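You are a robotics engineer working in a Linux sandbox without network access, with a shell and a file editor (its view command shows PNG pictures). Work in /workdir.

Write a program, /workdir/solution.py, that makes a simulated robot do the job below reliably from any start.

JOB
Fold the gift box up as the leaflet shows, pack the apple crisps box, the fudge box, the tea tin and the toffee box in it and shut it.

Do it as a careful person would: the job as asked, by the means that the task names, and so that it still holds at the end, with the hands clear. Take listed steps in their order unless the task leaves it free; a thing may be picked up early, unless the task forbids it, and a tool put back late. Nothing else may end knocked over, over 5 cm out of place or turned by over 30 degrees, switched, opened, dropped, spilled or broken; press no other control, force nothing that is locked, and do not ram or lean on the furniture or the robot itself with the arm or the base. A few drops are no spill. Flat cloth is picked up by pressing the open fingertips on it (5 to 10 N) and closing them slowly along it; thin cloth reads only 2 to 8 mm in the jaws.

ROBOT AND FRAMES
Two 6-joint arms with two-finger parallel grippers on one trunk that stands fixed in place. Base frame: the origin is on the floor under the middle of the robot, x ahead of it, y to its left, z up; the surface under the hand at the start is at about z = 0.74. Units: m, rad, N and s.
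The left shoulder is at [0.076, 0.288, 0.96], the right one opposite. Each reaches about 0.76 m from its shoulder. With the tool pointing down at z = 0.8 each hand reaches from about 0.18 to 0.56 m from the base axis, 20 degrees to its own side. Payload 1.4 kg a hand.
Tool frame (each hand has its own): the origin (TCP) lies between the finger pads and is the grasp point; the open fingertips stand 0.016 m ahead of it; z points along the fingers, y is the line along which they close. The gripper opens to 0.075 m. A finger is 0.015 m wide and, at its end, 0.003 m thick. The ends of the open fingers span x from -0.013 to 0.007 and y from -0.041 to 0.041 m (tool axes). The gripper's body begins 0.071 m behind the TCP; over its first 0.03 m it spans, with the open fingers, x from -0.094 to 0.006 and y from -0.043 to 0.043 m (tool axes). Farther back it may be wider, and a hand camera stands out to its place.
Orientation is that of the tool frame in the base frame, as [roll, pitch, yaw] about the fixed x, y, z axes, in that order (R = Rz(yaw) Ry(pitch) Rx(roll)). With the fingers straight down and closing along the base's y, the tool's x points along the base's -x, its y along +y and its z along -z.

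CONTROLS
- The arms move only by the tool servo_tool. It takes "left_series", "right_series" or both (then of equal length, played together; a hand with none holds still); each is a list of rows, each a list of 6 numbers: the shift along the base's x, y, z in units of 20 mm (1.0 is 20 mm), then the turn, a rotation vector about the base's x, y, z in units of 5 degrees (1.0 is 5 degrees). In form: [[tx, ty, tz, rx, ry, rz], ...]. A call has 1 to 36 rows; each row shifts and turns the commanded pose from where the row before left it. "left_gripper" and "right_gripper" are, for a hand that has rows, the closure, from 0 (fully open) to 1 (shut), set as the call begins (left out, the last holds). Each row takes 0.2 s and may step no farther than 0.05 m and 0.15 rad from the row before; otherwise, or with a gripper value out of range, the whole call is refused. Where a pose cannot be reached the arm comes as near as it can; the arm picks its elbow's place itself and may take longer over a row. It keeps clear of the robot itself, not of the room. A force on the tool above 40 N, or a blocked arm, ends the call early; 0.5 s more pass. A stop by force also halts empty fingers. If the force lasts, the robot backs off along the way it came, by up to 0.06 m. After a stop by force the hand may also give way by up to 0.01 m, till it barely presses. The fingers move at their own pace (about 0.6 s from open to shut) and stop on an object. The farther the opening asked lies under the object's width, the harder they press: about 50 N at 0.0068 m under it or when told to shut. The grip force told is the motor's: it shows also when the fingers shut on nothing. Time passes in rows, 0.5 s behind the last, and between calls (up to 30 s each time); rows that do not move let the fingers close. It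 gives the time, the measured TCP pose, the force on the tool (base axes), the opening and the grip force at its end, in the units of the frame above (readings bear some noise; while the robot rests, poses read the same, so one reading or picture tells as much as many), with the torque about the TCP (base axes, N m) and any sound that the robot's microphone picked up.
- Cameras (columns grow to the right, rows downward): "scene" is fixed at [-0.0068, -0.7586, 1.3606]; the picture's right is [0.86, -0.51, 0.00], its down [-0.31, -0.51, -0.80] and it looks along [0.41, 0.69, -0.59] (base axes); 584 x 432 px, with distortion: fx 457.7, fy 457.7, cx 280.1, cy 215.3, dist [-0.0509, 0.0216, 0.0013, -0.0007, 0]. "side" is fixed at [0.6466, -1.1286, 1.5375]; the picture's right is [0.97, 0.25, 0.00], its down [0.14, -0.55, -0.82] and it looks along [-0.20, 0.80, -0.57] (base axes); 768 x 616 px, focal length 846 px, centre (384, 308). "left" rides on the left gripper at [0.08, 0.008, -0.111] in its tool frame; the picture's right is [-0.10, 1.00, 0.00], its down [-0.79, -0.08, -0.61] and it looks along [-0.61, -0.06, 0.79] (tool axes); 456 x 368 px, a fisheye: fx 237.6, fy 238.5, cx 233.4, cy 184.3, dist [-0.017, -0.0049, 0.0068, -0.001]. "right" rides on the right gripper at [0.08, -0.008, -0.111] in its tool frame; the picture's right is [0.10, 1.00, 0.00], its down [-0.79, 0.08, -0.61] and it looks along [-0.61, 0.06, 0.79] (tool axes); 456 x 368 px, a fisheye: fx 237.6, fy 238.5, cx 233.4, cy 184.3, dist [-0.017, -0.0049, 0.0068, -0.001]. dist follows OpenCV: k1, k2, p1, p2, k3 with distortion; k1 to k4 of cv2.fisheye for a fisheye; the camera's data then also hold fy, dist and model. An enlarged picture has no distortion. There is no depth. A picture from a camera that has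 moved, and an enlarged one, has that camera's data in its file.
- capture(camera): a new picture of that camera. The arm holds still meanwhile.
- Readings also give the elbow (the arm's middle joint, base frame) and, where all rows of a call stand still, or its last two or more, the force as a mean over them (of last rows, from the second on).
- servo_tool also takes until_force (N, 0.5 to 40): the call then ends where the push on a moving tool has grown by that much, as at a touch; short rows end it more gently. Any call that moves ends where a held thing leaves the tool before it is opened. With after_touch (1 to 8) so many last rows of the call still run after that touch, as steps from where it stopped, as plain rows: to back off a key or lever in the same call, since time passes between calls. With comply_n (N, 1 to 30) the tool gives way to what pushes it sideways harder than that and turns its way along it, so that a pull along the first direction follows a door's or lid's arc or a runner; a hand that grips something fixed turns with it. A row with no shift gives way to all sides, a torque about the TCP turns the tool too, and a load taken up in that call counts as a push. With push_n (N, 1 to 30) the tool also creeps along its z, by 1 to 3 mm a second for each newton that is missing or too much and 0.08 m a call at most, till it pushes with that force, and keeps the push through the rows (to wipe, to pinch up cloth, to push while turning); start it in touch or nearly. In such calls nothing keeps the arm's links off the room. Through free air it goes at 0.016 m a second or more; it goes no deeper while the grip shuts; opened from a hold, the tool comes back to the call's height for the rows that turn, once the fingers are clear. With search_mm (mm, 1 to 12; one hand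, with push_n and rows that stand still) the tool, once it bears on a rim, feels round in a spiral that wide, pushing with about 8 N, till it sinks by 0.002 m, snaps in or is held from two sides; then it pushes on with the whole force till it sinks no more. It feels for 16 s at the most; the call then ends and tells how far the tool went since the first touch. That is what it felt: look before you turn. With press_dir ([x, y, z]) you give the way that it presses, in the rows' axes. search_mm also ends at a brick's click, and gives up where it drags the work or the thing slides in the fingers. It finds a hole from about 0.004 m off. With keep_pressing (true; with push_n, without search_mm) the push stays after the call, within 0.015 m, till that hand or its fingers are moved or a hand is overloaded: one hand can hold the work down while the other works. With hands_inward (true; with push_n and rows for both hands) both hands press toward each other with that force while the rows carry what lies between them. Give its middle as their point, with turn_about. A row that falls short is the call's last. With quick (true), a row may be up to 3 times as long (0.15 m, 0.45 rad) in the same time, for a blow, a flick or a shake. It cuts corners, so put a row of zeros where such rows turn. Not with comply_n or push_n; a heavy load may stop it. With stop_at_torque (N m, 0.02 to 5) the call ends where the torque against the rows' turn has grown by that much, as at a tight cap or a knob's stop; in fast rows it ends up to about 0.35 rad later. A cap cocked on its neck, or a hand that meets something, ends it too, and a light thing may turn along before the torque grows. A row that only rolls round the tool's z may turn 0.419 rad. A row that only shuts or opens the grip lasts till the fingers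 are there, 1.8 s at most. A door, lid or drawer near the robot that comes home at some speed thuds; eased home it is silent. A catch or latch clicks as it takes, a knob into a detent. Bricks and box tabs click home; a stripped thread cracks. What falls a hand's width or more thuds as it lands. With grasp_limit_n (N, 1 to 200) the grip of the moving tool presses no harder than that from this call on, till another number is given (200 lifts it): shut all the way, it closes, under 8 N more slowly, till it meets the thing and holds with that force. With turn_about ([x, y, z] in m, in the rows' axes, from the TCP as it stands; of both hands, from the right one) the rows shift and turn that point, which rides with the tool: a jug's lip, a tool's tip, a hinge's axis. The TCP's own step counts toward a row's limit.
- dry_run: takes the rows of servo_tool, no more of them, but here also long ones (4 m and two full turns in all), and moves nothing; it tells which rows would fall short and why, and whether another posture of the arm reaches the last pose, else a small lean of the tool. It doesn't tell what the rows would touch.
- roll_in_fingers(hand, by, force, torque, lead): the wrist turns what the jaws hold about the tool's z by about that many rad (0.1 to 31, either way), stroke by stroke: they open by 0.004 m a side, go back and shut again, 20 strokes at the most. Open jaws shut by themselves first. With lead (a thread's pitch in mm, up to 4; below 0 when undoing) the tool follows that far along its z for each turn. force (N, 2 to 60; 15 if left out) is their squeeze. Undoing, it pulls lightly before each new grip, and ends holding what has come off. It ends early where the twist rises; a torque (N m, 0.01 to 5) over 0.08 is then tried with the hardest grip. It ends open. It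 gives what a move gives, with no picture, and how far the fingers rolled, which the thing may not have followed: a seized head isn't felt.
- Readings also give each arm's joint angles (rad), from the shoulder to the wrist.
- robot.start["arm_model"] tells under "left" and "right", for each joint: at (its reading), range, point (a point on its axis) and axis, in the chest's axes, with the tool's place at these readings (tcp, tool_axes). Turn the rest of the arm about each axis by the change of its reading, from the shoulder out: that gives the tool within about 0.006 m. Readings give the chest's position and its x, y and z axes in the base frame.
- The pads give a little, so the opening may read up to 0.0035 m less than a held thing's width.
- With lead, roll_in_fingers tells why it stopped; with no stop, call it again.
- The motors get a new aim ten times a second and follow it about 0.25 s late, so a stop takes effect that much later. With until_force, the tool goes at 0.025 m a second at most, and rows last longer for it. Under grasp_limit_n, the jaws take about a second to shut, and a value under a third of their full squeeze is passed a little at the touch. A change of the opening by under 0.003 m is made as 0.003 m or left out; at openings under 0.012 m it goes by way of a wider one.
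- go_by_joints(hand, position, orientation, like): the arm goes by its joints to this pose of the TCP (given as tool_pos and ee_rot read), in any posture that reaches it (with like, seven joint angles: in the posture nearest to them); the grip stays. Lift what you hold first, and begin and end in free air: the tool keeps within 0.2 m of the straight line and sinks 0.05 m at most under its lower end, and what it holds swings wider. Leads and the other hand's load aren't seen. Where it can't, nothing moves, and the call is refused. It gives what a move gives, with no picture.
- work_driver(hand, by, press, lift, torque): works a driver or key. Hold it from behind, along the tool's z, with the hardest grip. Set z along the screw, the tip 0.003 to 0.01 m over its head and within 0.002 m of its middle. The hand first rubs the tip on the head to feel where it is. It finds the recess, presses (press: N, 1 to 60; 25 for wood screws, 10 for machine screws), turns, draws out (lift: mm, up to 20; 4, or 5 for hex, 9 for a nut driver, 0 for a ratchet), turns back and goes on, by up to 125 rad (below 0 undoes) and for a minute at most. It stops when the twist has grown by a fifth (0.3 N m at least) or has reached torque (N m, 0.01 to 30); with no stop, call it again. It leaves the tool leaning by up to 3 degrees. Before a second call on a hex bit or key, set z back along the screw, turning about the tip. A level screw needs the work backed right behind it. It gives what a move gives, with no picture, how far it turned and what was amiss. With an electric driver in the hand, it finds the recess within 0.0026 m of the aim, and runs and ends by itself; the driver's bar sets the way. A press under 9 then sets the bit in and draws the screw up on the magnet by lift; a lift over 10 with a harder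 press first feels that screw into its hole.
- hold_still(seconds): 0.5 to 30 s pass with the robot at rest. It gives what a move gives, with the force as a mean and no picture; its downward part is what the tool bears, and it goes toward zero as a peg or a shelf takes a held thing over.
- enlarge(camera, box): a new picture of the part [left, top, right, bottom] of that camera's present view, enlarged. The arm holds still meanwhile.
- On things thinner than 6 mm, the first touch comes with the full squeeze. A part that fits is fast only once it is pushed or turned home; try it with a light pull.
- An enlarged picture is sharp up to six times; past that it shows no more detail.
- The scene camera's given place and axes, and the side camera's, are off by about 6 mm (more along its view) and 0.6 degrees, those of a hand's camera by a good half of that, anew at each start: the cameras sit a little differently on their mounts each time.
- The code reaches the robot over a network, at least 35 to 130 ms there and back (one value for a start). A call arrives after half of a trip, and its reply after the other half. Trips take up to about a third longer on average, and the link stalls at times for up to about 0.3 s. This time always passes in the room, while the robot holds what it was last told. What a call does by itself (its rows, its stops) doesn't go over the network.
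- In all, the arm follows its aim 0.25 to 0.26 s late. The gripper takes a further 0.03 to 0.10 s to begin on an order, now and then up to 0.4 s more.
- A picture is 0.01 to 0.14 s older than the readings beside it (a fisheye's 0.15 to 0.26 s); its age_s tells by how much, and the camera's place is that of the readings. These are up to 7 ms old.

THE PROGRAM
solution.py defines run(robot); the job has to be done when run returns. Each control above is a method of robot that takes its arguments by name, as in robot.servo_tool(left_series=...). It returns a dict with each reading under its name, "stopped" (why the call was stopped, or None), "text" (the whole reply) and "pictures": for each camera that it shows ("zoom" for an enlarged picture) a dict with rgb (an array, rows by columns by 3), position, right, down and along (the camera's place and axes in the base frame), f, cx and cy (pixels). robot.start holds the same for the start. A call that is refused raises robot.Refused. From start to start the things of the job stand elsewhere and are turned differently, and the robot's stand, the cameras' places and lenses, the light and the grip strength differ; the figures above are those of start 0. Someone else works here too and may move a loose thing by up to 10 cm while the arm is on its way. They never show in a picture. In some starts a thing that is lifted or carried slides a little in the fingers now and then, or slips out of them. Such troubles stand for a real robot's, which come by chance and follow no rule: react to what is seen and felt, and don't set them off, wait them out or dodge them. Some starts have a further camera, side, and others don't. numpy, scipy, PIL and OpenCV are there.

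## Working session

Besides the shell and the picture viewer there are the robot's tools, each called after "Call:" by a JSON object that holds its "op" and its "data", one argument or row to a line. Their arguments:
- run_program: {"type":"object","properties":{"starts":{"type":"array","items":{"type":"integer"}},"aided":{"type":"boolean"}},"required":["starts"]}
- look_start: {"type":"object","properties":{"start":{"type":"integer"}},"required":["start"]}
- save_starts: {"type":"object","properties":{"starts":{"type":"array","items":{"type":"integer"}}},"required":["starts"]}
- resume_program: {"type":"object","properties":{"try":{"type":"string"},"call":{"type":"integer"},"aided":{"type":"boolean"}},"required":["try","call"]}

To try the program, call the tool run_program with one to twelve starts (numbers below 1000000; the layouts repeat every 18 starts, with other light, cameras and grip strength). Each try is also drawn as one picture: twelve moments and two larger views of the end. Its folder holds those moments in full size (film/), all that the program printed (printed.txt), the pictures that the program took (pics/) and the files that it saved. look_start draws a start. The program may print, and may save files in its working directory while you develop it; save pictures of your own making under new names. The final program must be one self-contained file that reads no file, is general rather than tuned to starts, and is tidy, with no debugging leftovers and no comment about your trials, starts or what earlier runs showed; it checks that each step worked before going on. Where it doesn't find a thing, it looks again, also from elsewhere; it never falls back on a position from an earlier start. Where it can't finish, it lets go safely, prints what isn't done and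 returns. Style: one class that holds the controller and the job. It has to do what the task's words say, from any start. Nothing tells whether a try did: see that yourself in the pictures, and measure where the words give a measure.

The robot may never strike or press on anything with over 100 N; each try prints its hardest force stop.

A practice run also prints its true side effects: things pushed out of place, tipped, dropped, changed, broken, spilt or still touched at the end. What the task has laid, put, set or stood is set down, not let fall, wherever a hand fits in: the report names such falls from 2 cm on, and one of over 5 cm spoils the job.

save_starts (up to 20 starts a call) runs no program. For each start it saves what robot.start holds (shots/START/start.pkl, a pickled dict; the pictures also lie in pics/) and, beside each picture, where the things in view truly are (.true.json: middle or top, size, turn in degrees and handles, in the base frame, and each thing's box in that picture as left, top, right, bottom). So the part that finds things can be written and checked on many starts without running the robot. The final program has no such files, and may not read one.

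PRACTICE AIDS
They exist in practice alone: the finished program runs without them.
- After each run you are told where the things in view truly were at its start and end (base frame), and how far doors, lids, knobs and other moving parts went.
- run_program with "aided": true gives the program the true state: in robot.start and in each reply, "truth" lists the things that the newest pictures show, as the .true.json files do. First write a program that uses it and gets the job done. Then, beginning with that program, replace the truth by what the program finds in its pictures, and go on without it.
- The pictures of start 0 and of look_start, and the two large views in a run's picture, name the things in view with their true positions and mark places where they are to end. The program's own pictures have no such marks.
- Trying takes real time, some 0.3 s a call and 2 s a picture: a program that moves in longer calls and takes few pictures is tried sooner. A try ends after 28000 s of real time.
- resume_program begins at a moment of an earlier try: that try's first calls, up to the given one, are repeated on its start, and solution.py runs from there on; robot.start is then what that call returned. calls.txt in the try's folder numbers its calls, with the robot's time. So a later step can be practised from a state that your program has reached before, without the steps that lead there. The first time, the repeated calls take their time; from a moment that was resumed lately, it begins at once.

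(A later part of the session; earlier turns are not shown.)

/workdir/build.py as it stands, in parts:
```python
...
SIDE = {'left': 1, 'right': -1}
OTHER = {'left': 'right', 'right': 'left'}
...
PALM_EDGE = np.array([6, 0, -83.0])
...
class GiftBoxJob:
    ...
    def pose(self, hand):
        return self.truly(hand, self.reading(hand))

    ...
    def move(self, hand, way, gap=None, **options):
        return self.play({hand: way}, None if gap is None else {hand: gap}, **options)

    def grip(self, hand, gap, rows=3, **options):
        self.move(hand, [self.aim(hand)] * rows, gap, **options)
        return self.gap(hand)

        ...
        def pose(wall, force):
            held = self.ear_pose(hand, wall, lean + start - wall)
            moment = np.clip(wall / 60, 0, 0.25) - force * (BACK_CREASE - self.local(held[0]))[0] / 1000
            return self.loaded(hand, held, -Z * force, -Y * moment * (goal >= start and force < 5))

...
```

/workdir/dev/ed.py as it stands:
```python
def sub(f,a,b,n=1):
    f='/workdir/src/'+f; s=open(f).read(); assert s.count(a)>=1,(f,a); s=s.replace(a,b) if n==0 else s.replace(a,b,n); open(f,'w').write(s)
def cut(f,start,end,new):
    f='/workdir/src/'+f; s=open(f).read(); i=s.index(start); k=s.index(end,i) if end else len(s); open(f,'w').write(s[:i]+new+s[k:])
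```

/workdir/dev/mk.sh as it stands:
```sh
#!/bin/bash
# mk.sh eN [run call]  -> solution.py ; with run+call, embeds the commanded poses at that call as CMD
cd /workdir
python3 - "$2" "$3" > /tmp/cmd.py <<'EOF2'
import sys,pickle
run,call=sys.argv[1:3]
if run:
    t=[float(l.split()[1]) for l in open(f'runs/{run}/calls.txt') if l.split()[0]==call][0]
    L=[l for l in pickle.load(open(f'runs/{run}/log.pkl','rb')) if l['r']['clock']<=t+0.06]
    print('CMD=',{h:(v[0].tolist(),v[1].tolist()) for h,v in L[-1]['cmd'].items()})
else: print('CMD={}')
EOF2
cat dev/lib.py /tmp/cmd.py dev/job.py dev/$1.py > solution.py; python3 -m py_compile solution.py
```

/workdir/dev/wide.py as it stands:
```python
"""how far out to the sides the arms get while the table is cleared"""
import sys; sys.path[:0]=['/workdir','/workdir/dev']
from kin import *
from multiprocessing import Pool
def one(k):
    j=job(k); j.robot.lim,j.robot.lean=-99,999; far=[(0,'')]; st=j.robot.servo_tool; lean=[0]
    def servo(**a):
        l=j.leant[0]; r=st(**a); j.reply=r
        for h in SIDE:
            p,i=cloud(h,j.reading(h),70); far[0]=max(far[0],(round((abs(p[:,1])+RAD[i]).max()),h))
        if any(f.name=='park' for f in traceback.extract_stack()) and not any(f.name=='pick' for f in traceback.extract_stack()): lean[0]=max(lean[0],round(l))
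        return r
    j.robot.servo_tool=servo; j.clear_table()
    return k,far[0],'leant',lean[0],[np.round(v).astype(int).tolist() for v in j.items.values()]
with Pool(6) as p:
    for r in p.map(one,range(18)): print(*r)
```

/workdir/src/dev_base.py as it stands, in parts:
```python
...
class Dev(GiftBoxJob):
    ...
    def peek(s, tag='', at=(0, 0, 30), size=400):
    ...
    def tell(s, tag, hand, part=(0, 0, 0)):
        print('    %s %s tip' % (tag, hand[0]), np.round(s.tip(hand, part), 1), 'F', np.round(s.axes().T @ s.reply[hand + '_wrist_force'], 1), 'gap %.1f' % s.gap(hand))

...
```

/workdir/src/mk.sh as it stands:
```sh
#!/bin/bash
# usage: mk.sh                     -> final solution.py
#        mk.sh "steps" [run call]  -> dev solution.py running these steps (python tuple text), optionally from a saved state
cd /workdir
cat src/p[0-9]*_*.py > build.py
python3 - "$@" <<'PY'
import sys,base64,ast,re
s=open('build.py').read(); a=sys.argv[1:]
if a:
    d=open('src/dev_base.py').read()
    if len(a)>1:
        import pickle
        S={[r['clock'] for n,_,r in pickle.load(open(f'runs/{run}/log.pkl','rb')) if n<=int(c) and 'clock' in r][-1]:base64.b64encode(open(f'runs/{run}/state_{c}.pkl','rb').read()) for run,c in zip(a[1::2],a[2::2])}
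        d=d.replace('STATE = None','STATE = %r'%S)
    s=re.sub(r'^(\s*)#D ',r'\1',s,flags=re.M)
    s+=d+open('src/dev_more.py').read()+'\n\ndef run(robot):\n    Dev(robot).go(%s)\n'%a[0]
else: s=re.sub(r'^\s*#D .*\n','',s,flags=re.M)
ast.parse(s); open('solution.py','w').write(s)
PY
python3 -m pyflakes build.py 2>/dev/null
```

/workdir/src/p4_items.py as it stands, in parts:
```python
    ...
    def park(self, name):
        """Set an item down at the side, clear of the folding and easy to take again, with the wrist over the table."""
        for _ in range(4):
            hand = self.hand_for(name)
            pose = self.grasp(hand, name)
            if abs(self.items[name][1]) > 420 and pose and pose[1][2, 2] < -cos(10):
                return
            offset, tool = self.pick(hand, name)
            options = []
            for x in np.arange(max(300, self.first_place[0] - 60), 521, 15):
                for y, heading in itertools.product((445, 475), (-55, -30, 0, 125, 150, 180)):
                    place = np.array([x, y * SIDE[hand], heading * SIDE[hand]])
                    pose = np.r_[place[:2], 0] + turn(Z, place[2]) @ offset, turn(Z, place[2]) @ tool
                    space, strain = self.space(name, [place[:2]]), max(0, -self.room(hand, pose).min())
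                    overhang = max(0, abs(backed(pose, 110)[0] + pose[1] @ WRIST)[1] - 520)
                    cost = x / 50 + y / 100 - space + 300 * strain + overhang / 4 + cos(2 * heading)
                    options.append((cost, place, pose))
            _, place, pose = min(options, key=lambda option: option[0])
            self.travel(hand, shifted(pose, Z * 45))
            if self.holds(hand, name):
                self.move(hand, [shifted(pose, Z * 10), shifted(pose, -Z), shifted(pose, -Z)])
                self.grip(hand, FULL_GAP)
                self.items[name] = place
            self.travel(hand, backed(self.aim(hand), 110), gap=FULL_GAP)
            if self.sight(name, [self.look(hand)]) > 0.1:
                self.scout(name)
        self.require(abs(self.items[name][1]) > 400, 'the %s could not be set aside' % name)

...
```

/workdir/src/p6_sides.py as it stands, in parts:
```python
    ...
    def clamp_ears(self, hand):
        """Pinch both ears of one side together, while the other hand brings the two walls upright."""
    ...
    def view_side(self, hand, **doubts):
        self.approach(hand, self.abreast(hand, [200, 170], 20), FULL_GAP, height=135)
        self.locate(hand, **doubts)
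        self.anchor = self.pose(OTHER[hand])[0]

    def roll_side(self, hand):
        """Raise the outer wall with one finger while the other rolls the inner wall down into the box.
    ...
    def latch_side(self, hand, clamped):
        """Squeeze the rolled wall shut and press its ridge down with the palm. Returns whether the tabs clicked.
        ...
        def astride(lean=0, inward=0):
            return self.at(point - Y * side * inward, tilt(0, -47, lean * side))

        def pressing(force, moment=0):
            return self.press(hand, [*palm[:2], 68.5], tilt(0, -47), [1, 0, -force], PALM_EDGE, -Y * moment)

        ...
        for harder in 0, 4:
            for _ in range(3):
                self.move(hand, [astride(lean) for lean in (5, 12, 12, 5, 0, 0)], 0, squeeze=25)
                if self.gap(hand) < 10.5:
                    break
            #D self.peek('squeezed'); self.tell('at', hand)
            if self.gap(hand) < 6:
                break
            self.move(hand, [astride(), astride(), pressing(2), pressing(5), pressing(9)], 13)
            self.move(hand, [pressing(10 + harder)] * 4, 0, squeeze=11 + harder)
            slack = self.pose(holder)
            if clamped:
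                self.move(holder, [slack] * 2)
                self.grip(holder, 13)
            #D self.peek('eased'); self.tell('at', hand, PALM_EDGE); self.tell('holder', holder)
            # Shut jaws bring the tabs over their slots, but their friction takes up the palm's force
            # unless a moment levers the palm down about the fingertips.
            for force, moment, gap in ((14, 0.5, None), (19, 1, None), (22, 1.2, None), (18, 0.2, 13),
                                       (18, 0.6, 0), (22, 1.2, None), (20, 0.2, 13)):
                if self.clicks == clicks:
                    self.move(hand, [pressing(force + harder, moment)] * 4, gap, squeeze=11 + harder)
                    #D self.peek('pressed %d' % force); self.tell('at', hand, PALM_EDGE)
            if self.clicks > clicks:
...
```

```bash
cd /workdir && sed -i 's|overhang / 4 + |overhang / 12 + |' src/p4_items.py && bash src/mk.sh; timeout 500 python3 dev/wide.py | grep -v "^  " | awk '$2+0>0 || 1' | grep -E "^(2|3|4|6|9|10|13|15) "
cat >> src/dev_more.py <<'EOF'

    def x_roll(s):
        first = next(iter(s.ears)); second = OTHER[first]
        s.clamp_ears(second)
        s.view_side(first, loose=[('outer', SIDE[first])], maybe=[{'back': 44}])
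        print('ROLL', s.roll_side(first)); s.peek('rolled')
        s.first = first

    def x_latch(s):
        print('LATCH', s.latch_side(s.first, True))
EOF
python3 - <<'EOF'
import sys; sys.path[:0]=['/workdir/dev']
from ed import *
sub('p6_sides.py','''            self.move(hand, [astride(), astride(), pressing(2), pressing(5), pressing(9)], 13)
            self.move(hand, [pressing(10 + harder)] * 4, 0, squeeze=11 + harder)
            slack = self.pose(holder)
            if clamped:
                self.move(holder, [slack] * 2)
                self.grip(holder, 13)
''','''            self.move(hand, [astride(), astride(), pressing(2), pressing(5), pressing(5)], 13)
            slack = self.pose(holder)
            if clamped:
                self.move(holder, [slack] * 2)
                self.grip(holder, 13)
                #D self.peek('clamp open'); self.tell('at', hand, PALM_EDGE)
            self.move(hand, [pressing(2)] * 2 + [pressing(force) for force in (2, 2, 2, 6, 10)], 0, squeeze=11 + harder)
''')
EOF
bash src/mk.sh "'x_roll','x_latch'" 101_start10 414 101_start8 387
```

```text
2 (610, 'right') leant 0 [[300, 445, -55], [405, 445, -55], [405, -445, 55], [300, -445, 55]]
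3 (637, 'right') leant 6 [[449, 445, 125], [344, 445, -55], [344, -475, 55], [434, -475, 55]]
4 (600, 'right') leant 1 [[366, 445, -55], [471, 445, -55], [366, -445, 55], [471, -445, 30]]
6 (560, 'right') leant 6 [[433, 445, -55], [328, 445, -55], [433, -445, 55], [328, -445, 55]]
9 (598, 'left') leant 0 [[381, 445, -55], [486, 445, -30], [486, -445, 55], [381, -445, 55]]
10 (571, 'left') leant 12 [[495, 445, -55], [390, 445, -55], [390, -445, 55], [495, -475, -125]]
13 (616, 'right') leant 0 [[448, 445, 125], [343, 445, -55], [448, -475, 55], [343, -445, 55]]
15 (586, 'left') leant 4 [[472, 475, 125], [367, 445, -55], [367, -445, 55], [472, -445, 55]]
```

Call:
{"op": "resume_program", "data": {
  "try": "101_start10",
  "call": 414,
  "aided": true
}}

```text
start 10: the program ran to its end; ended at 880 s after 88 calls; force stops 0; side effects: none; picture: runs/105_start10/film.png
truly, at the start (base frame, m): gift box middle [0.45, -0.113, 0.741], turned -89.0 degrees; apple crisps box middle [0.632, 0.336, 0.755], turned 84.0 degrees; gift box inside top [0.454, -0.113, 0.743], turned -89.0 degrees; fudge box middle [0.504, 0.205, 0.753], turned -9.0 degrees; tea tin middle [0.453, -0.414, 0.756], turned 147.0 degrees; toffee box middle [0.737, -0.493, 0.752], turned -46.0 degrees; gift box right inner wall middle [0.453, -0.317, 0.741], turned to 0.0 degrees (shut 90.0, open 0.0); gift box right wall top middle [0.452, -0.283, 0.741], turned to 0.0 degrees (shut 90.0, open 0.0); gift box right front ear middle [0.36, -0.242, 0.741], turned to -0.0 degrees (shut 90.0, open 0.0); gift box right outer wall middle [0.452, -0.248, 0.741], turned to 0.0 degrees (shut 90.0, open 0.0); gift box left inner wall middle [0.447, 0.091, 0.741], turned to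 0.0 degrees (shut 90.0, open 0.0)
truly, at the end (base frame, m): gift box middle [0.408, -0.009, 0.741], turned -91.0 degrees; apple crisps box middle [0.496, 0.468, 0.755], turned -54.0 degrees; gift box inside top [0.412, -0.009, 0.743], turned -91.0 degrees; fudge box middle [0.39, 0.436, 0.753], turned 126.0 degrees; tea tin middle [0.393, -0.444, 0.756], turned -126.0 degrees; toffee box middle [0.493, -0.479, 0.752], turned 56.0 degrees; gift box left inner wall middle [0.41, 0.087, 0.775], turned to 99.0 degrees (shut 90.0, open 0.0); gift box left outer wall middle [0.411, 0.094, 0.773], turned to 89.6 degrees (shut 90.0, open 0.0); gift box right front ear middle [0.372, -0.108, 0.771], turned to 90.8 degrees (shut 90.0, open 0.0); gift box left back ear middle [0.447, 0.09, 0.773], turned to 89.5 degrees (shut 90.0, open 0.0); gift box left wall top middle [0.411, 0.091, 0.805], turned to 80.3 degrees (shut 90.0, open 0.0); gift box right outer wall middle [0.405, -0.137, 0.762], turned to 39.5 degrees (shut 90.0, open 0.0); gift box right back ear middle [0.442, -0.11, 0.773], turned to 89.9 degrees (shut 90.0, open 0.0); gift box left front ear middle [0.377, 0.092, 0.771], turned to 89.6 degrees (shut 90.0, open 0.0); gift box right wall top middle [0.405, -0.162, 0.785], turned to 37.7 degrees (shut 90.0, open 0.0); gift box right inner wall middle [0.404, -0.169, 0.819], turned to 0.2 degrees (shut 90.0, open 0.0)
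truly, parts that move: gift box right inner wall turns from 90 (shut) to 0 (open) degrees: 0 at the start, -1.2 to 8.5 on the way, 0.2 at the end; gift box right wall top turns from 90 (shut) to 0 (open) degrees: 0 at the start, 0 to 101.8 on the way, 37.7 at the end; gift box right front ear turns from 90 (shut) to 0 (open) degrees: -0 at the start, -78.6 to 172 on the way, 90.8 at the end; gift box right outer wall turns from 90 (shut) to 0 (open) degrees: 0 at the start, 0 to 86.6 on the way, 39.5 at the end; gift box left inner wall turns from 90 (shut) to 0 (open) degrees: 0 at the start, -1.6 to 111.2 on the way, 99 at the end; gift box left wall top turns from 90 (shut) to 0 (open) degrees: 0 at the start, -0.5 to 106.5 on the way, 80.3 at the end; gift box left front ear turns from 90 (shut) to 0 (open) degrees: -0 at the start, -78.6 to 172 on the way, 89.6 at the end; gift box left outer wall turns from 90 (shut) to 0 (open) degrees: 0 at the start, 0 to 90.4 on the way, 89.6 at the end
w=41 rwt=38 | err 3 -1 0.4 tilt 0 gaps 9.0 13.2
    at l tip [-41.5 100.4  69.1] F [ 0.2 -1.4 13.3] gap 9.0
  [471] pressed 22: lbe=90 lfe=90 liw=110 low=90 lwt=70 rbe=90 rfe=90 row=41 rwt=38 | err 3 -1 0.4 tilt 0 gaps 9.0 13.2
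    at l tip [-41.4 100.7  68.9] F [-0.1 -0.6 16.4] gap 9.0
  [473] pressed 20: lbe=90 lfe=90 liw=109 low=90 lwt=70 rbe=90 rfe=90 row=41 rwt=38 | err 3 -1 -0.6 tilt 0 gaps 12.9 13.2
    at l tip [-42.5  99.7  68.4] F [ 0.7 -0.2 15.7] gap 12.9
  [478] squeezed: lbe=90 lfe=90 liw=111 low=90 lwt=69 rbe=89 rfe=89 row=41 rwt=38 | err 1 6 -0.6 tilt 0 gaps 8.7 2.1
    at l tip [ 16.3 105.3  22.7] F [-0.1  0.9 -0.7] gap 8.7
  [482] clamp open: lbe=90 lfe=90 liw=106 low=90 lwt=69 rbe=90 rfe=90 row=41 rwt=38 | err 2 5 -0.6 tilt 0 gaps 13.5 12.9
    at l tip [-43.1 101.6  72.7] F [-1.8  1.4  5.2] gap 13.5
  [484] eased: lbe=90 lfe=90 liw=111 low=90 lwt=69 rbe=90 rfe=90 row=40 rwt=38 | err 6 -1 -0.6 tilt 0 gaps 9.0 12.9
    at l tip [-41.1  99.3  71.3] F [-1.9  1.1  7.9] gap 9.0
    holder r tip [ -0.2 -97.3  19.5] F [ 1.3 -0.  -0.1] gap 12.9
  [486] pressed 14: lbe=90 lfe=90 liw=111 low=90 lwt=69 rbe=90 rfe=90 row=40 rwt=38 | err 6 -1 -0.6 tilt 0 gaps 9.0 12.9
    at l tip [-41.7 100.   69.4] F [-2.   1.2 13. ] gap 9.0
  [488] pressed 19: lbe=90 lfe=90 liw=110 low=90 lwt=70 rbe=90 rfe=90 row=40 rwt=38 | err 6 -1 -0.6 tilt 0 gaps 9.0 12.9
    at l tip [-42.2  99.8  68.5] F [-2.9  0.3 17.3] gap 9.0
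  [490] pressed 22: lbe=90 lfe=90 liw=110 low=90 lwt=70 rbe=90 rfe=90 row=40 rwt=38 | err 6 -1 -0.6 tilt 0 gaps 9.0 12.9
    at l tip [-42.4 100.1  68.2] F [-2.6  0.1 18.9] gap 9.0
  [492] pressed 18: lbe=90 lfe=90 liw=109 low=90 lwt=70 rbe=90 rfe=90 row=40 rwt=38 | err 6 -1 -0.6 tilt 0 gaps 12.9 12.9
    at l tip [-43.2  99.3  68. ] F [ 0.6 -1.9 16.3] gap 12.9
  [494] pressed 18: lbe=90 lfe=90 liw=110 low=90 lwt=70 rbe=90 rfe=91 row=40 rwt=38 | err 6 -2 -0.6 tilt 0 gaps 9.0 12.9
    at l tip [-42.4  99.6  68.3] F [-1.3  0.3 16.5] gap 9.0
  [496] pressed 22: lbe=90 lfe=90 liw=109 low=90 lwt=71 rbe=90 rfe=91 row=40 rwt=38 | err 6 -2 -0.6 tilt 0 gaps 9.0 12.9
    at l tip [-42.1  99.7  68.2] F [-3.1 -0.3 19.1] gap 9.0
  [498] pressed 20: lbe=90 lfe=90 liw=99 low=90 lwt=80 rbe=90 rfe=91 row=40 rwt=38 | err 5 -1 -0.6 tilt 1 gaps 12.9 12.9
    at l tip [-43.4 100.   66.4] F [ 1.  -1.2 17. ] gap 12.9
  [502] latched 2: lbe=90 lfe=90 liw=99 low=90 lwt=80 rbe=90 rfe=91 row=40 rwt=38 | err 1 -0 -1.6 tilt 0 gaps 30.0 12.9
LATCH True
== x_latch  call 502  t=880
```

```bash
cd /workdir; cat > dev/lt.sh <<'EOF'
#!/bin/bash
sed -E 's/ \| err ([-0-9. ]*) tilt ([0-9]+).*gaps/ e \1 t\2 g/; s/(lid|llw|rlw|tf|lfe|lbe|rfe|rbe)=[-0-9]+ ?//g; s/ +/ /g' runs/$1/printed.txt | grep -v "fit \|funnel\|holder" | awk '/^ at /{printf " %s\n",$0;next}{if(p)print "";printf "%s",$0;p=1}' | grep -v '^$' | cut -c1-150
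EOF
chmod +x dev/lt.sh; dev/lt.sh 105_start10 | head -24; ls runs/105_start10/*.jpg | tr '\n' ' '; sed -n 40,66p src/p0_head.py
```

```text
 [423] clamped: low=42 lwt=41 row=42 rwt=38 e -0 0 -0.7 t0 g 2.4 2.7
 [433] walls upright: lwt=41 row=42 rwt=38 e -2 0 -0.7 t0 g 21.9 2.4
 [444] outer up: liw=8 low=82 lwt=70 row=42 rwt=38 e 0 2 -1.6 t0 g 42.0 2.4
 [449] rolled: liw=84 low=88 lwt=68 row=42 rwt=38 e 1 2 -1.6 t0 g 29.1 2.4
ROLL True
 [450] rolled: liw=84 low=88 lwt=68 row=42 rwt=38 e 1 2 -1.6 t0 g 29.1 2.4
== x_roll call 450 t=822
 [453] squeezed: liw=111 low=90 lwt=69 row=42 rwt=38 e 1 2 -1.6 t0 g 9.0 2.4  at l tip [ 23.4 101.5 29.9] F [ 0.8 0.6 -1. ] gap 9.0
 [457] clamp open: liw=106 low=90 lwt=70 row=42 rwt=38 e 1 2 -1.6 t0 g 13.2 13.2  at l tip [-39.7 99.7 73.5] F [-0.9 0.7 3.9] gap 13.2
 [459] eased: liw=111 low=90 lwt=69 row=41 rwt=38 e 3 -1 -0.6 t0 g 9.0 13.2  at l tip [-41.1 99. 72.4] F [-1.1 2. 9.8] gap 9.0
 [461] pressed 14: liw=111 low=90 lwt=69 row=41 rwt=38 e 3 -1 -0.6 t0 g 9.0 13.2  at l tip [-40.3 100.5 71.7] F [-1.7 1.1 11.1] gap 9.0
 [463] pressed 19: liw=110 low=90 lwt=70 row=41 rwt=38 e 3 -1 -0.6 t0 g 9.0 13.2  at l tip [-40.5 100. 70.7] F [-3.6 0.5 12.4] gap 9.0
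 [465] pressed 22: liw=110 low=90 lwt=70 row=41 rwt=38 e 3 -1 -0.6 t0 g 9.0 13.2  at l tip [-40.9 99.4 69.3] F [-4.4 1.6 13.2] gap 9.0
 [467] pressed 18: liw=109 low=90 lwt=70 row=41 rwt=38 e 3 -0 -0.6 t0 g 13.2 13.2  at l tip [-42. 99.5 68.7] F [ 0.9 -0.2 13.6] gap 13.2
 [469] pressed 18: liw=111 low=90 lwt=69 row=41 rwt=38 e 3 -1 0.4 t0 g 9.0 13.2  at l tip [-41.5 100.4 69.1] F [ 0.2 -1.4 13.3] gap 9.0
 [471] pressed 22: liw=110 low=90 lwt=70 row=41 rwt=38 e 3 -1 0.4 t0 g 9.0 13.2  at l tip [-41.4 100.7 68.9] F [-0.1 -0.6 16.4] gap 9.0
 [473] pressed 20: liw=109 low=90 lwt=70 row=41 rwt=38 e 3 -1 -0.6 t0 g 12.9 13.2  at l tip [-42.5 99.7 68.4] F [ 0.7 -0.2 15.7] gap 12.9
 [478] squeezed: liw=111 low=90 lwt=69 row=41 rwt=38 e 1 6 -0.6 t0 g 8.7 2.1  at l tip [ 16.3 105.3 22.7] F [-0.1 0.9 -0.7] gap 8.7
 [482] clamp open: liw=106 low=90 lwt=69 row=41 rwt=38 e 2 5 -0.6 t0 g 13.5 12.9  at l tip [-43.1 101.6 72.7] F [-1.8 1.4 5.2] gap 13.5
 [484] eased: liw=111 low=90 lwt=69 row=40 rwt=38 e 6 -1 -0.6 t0 g 9.0 12.9  at l tip [-41.1 99.3 71.3] F [-1.9 1.1 7.9] gap 9.0
 [486] pressed 14: liw=111 low=90 lwt=69 row=40 rwt=38 e 6 -1 -0.6 t0 g 9.0 12.9  at l tip [-41.7 100. 69.4] F [-2. 1.2 13. ] gap 9.0
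 [488] pressed 19: liw=110 low=90 lwt=70 row=40 rwt=38 e 6 -1 -0.6 t0 g 9.0 12.9  at l tip [-42.2 99.8 68.5] F [-2.9 0.3 17.3] gap 9.0
 [490] pressed 22: liw=110 low=90 lwt=70 row=40 rwt=38 e 6 -1 -0.6 t0 g 9.0 12.9  at l tip [-42.4 100.1 68.2] F [-2.6 0.1 18.9] gap 9.0
 [492] pressed 18: liw=109 low=90 lwt=70 row=40 rwt=38 e 6 -1 -0.6 t0 g 12.9 12.9  at l tip [-43.2 99.3 68. ] F [ 0.6 -1.9 16.3] gap 12.9
runs/105_start10/peek_423.jpg runs/105_start10/peek_433.jpg runs/105_start10/peek_440.jpg runs/105_start10/peek_444.jpg runs/105_start10/peek_449.jpg runs/105_start10/peek_450.jpg runs/105_start10/peek_453.jpg runs/105_start10/peek_457.jpg runs/105_start10/peek_459.jpg runs/105_start10/peek_461.jpg runs/105_start10/peek_463.jpg runs/105_start10/peek_465.jpg runs/105_start10/peek_467.jpg runs/105_start10/peek_469.jpg runs/105_start10/peek_471.jpg runs/105_start10/peek_473.jpg runs/105_start10/peek_478.jpg runs/105_start10/peek_482.jpg runs/105_start10/peek_484.jpg runs/105_start10/peek_486.jpg runs/105_start10/peek_488.jpg runs/105_start10/peek_490.jpg runs/105_start10/peek_492.jpg runs/105_start10/peek_494.jpg runs/105_start10/peek_496.jpg runs/105_start10/peek_498.jpg runs/105_start10/peek_502.jpg     (55, -20, 30, 100, 40), (45, 5, 10, 150, 60), (20, -25, 35, 160, 90), (0, -30, -10, 160, 120),
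    (0, 5, 0, 100, 40), (-20, 0, 50, 120, 40), (-40, -40, 10, 120, 130), (-60, 12, 28, 100, 20),
    (-70, -15, 0, 170, 80), (-85, 10, 45, 100, 20), (-95, -35, 30, 150, 110), (-110, -10, 10, 110, 40),
)

# The blank's left half: name -> (parent, point of the crease, axis that folds it up, outline).
CARD = 3.0
PANELS = {
    'floor': (None, None, None, [(-61.5, 0), (-61.5, 103), (61.5, 103), (61.5, 0)]),
    'front': ('floor', (-61.5, 0), Y, [(-113.5, 0), (-116.5, 7), (-123.5, 10), (-123.5, 100), (-61.5, 100),
                                       (-61.5, 0)]),
    'back': ('floor', (61.5, 0), -Y, [(61.5, 0), (61.5, 100), (124.7, 100), (124.7, 0)]),
    'lid': ('back', (124.7, 0), -Y, [(124.7, 0), (124.7, 92.5), (244.1, 92.5), (244.1, 0)]),
    'flap': ('lid', (244.1, 0), -Y, [(244.1, 0), (244.1, 87), (280, 87), (294, 81), (300, 67), (300, 0)]),
    'wing': ('lid', (0, 92.5), X, [(127, 92.5), (130, 104), (138, 118), (155, 133), (178, 146), (218, 146),
                                   (235.5, 92.5)]),
    'front ear': ('front', (0, 100), X, [(-121.5, 100), (-120, 133), (-105.5, 156.5), (-68, 156.5), (-65, 153),
                                         (-65, 100)]),
    'back ear': ('back', (0, 100), X, [(121.5, 100), (120, 133), (105.5, 156.5), (68, 156.5), (65, 153),
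                                       (65, 100)]),
    'outer': ('floor', (0, 103), X, [(-62.5, 103), (-62.5, 166.3), (62.5, 166.3), (62.5, 103)]),
    'ridge': ('outer', (0, 166.3), X, [(-58, 166.3), (-58, 173.1), (58, 173.1), (58, 166.3)]),
    'inner': ('ridge', (0, 173.1), X, [(-58, 173.1), (-55.7, 233.5), (-44, 233.5), (-42, 237), (-22, 237),
                                       (-20, 233.5), (20, 233.5), (22, 237), (42, 237), (44, 233.5),
                                       (55.7, 233.5), (58, 173.1)]),
}
ACROSS = ('floor', 'front', 'back', 'lid', 'flap')
```

```bash
cd /workdir; ls; ls bak; diff -r src bak/src103 | head -150; wc -l bak/solution_103.py solution.py
```

```text
ALL
__pycache__
bak
build.py
dev
pics
runs
shots
solution.py
src
start0
solution_102.py
solution_103.py
src092
src099
src100
src101
src102
src103
diff -r src/dev_more.py bak/src103/dev_more.py
28,37d27
< 
<     def x_roll(s):
<         first = next(iter(s.ears)); second = OTHER[first]
<         s.clamp_ears(second)
<         s.view_side(first, loose=[('outer', SIDE[first])], maybe=[{'back': 44}])
<         print('ROLL', s.roll_side(first)); s.peek('rolled')
<         s.first = first
< 
<     def x_latch(s):
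<         print('LATCH', s.latch_side(s.first, True))
diff -r src/p4_items.py bak/src103/p4_items.py
96c96
<         """Set an item down at the side, clear of the folding and easy to take again, with the wrist over the table."""
---
>         """Set an item down at the side, clear of the folding and easy to take again."""
109,111c109
<                     overhang = max(0, abs(backed(pose, 110)[0] + pose[1] @ WRIST)[1] - 520)
<                     cost = x / 50 + y / 100 - space + 300 * strain + overhang / 12 + cos(2 * heading)
<                     options.append((cost, place, pose))
---
>                     options.append((x / 50 + y / 100 - space + 300 * strain + cos(2 * heading), place, pose))
diff -r src/p6_sides.py bak/src103/p6_sides.py
183c183,184
<             self.move(hand, [astride(), astride(), pressing(2), pressing(5), pressing(5)], 13)
---
>             self.move(hand, [astride(), astride(), pressing(2), pressing(5), pressing(9)], 13)
>             self.move(hand, [pressing(10 + harder)] * 4, 0, squeeze=11 + harder)
188,189d188
<                 #D self.peek('clamp open'); self.tell('at', hand, PALM_EDGE)
<             self.move(hand, [pressing(2)] * 2 + [pressing(force) for force in (2, 2, 2, 6, 10)], 0, squeeze=11 + harder)
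  1570 bak/solution_103.py
  1770 solution.py
  3340 total
```

```bash
cd /workdir; cat src/mk.sh
```

```text
0 find blank, calibrate, clear items. 1 back ears set 90 on table. 2 raise back wall by ear handle. 3 front wall overfold, front ears. 4 side walls roll over. 5 pack. 6 wings, flap, lid.
#!/bin/bash
# usage: mk.sh                     -> final solution.py
#        mk.sh "steps" [run call]  -> dev solution.py running these steps (python tuple text), optionally from a saved state
cd /workdir
cat src/p[0-9]*_*.py > build.py
python3 - "$@" <<'PY'
import sys,base64,ast,re
s=open('build.py').read(); a=sys.argv[1:]
if a:
    d=open('src/dev_base.py').read()
    if len(a)>1:
        import pickle
        S={[r['clock'] for n,_,r in pickle.load(open(f'runs/{run}/log.pkl','rb')) if n<=int(c) and 'clock' in r][-1]:base64.b64encode(open(f'runs/{run}/state_{c}.pkl','rb').read()) for run,c in zip(a[1::2],a[2::2])}
        d=d.replace('STATE = None','STATE = %r'%S)
    s=re.sub(r'^(\s*)#D ',r'\1',s,flags=re.M)
    s+=d+open('src/dev_more.py').read()+'\n\ndef run(robot):\n    Dev(robot).go(%s)\n'%a[0]
else: s=re.sub(r'^\s*#D .*\n','',s,flags=re.M)
ast.parse(s); open('solution.py','w').write(s)
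PY
python3 -m pyflakes build.py 2>/dev/null
```

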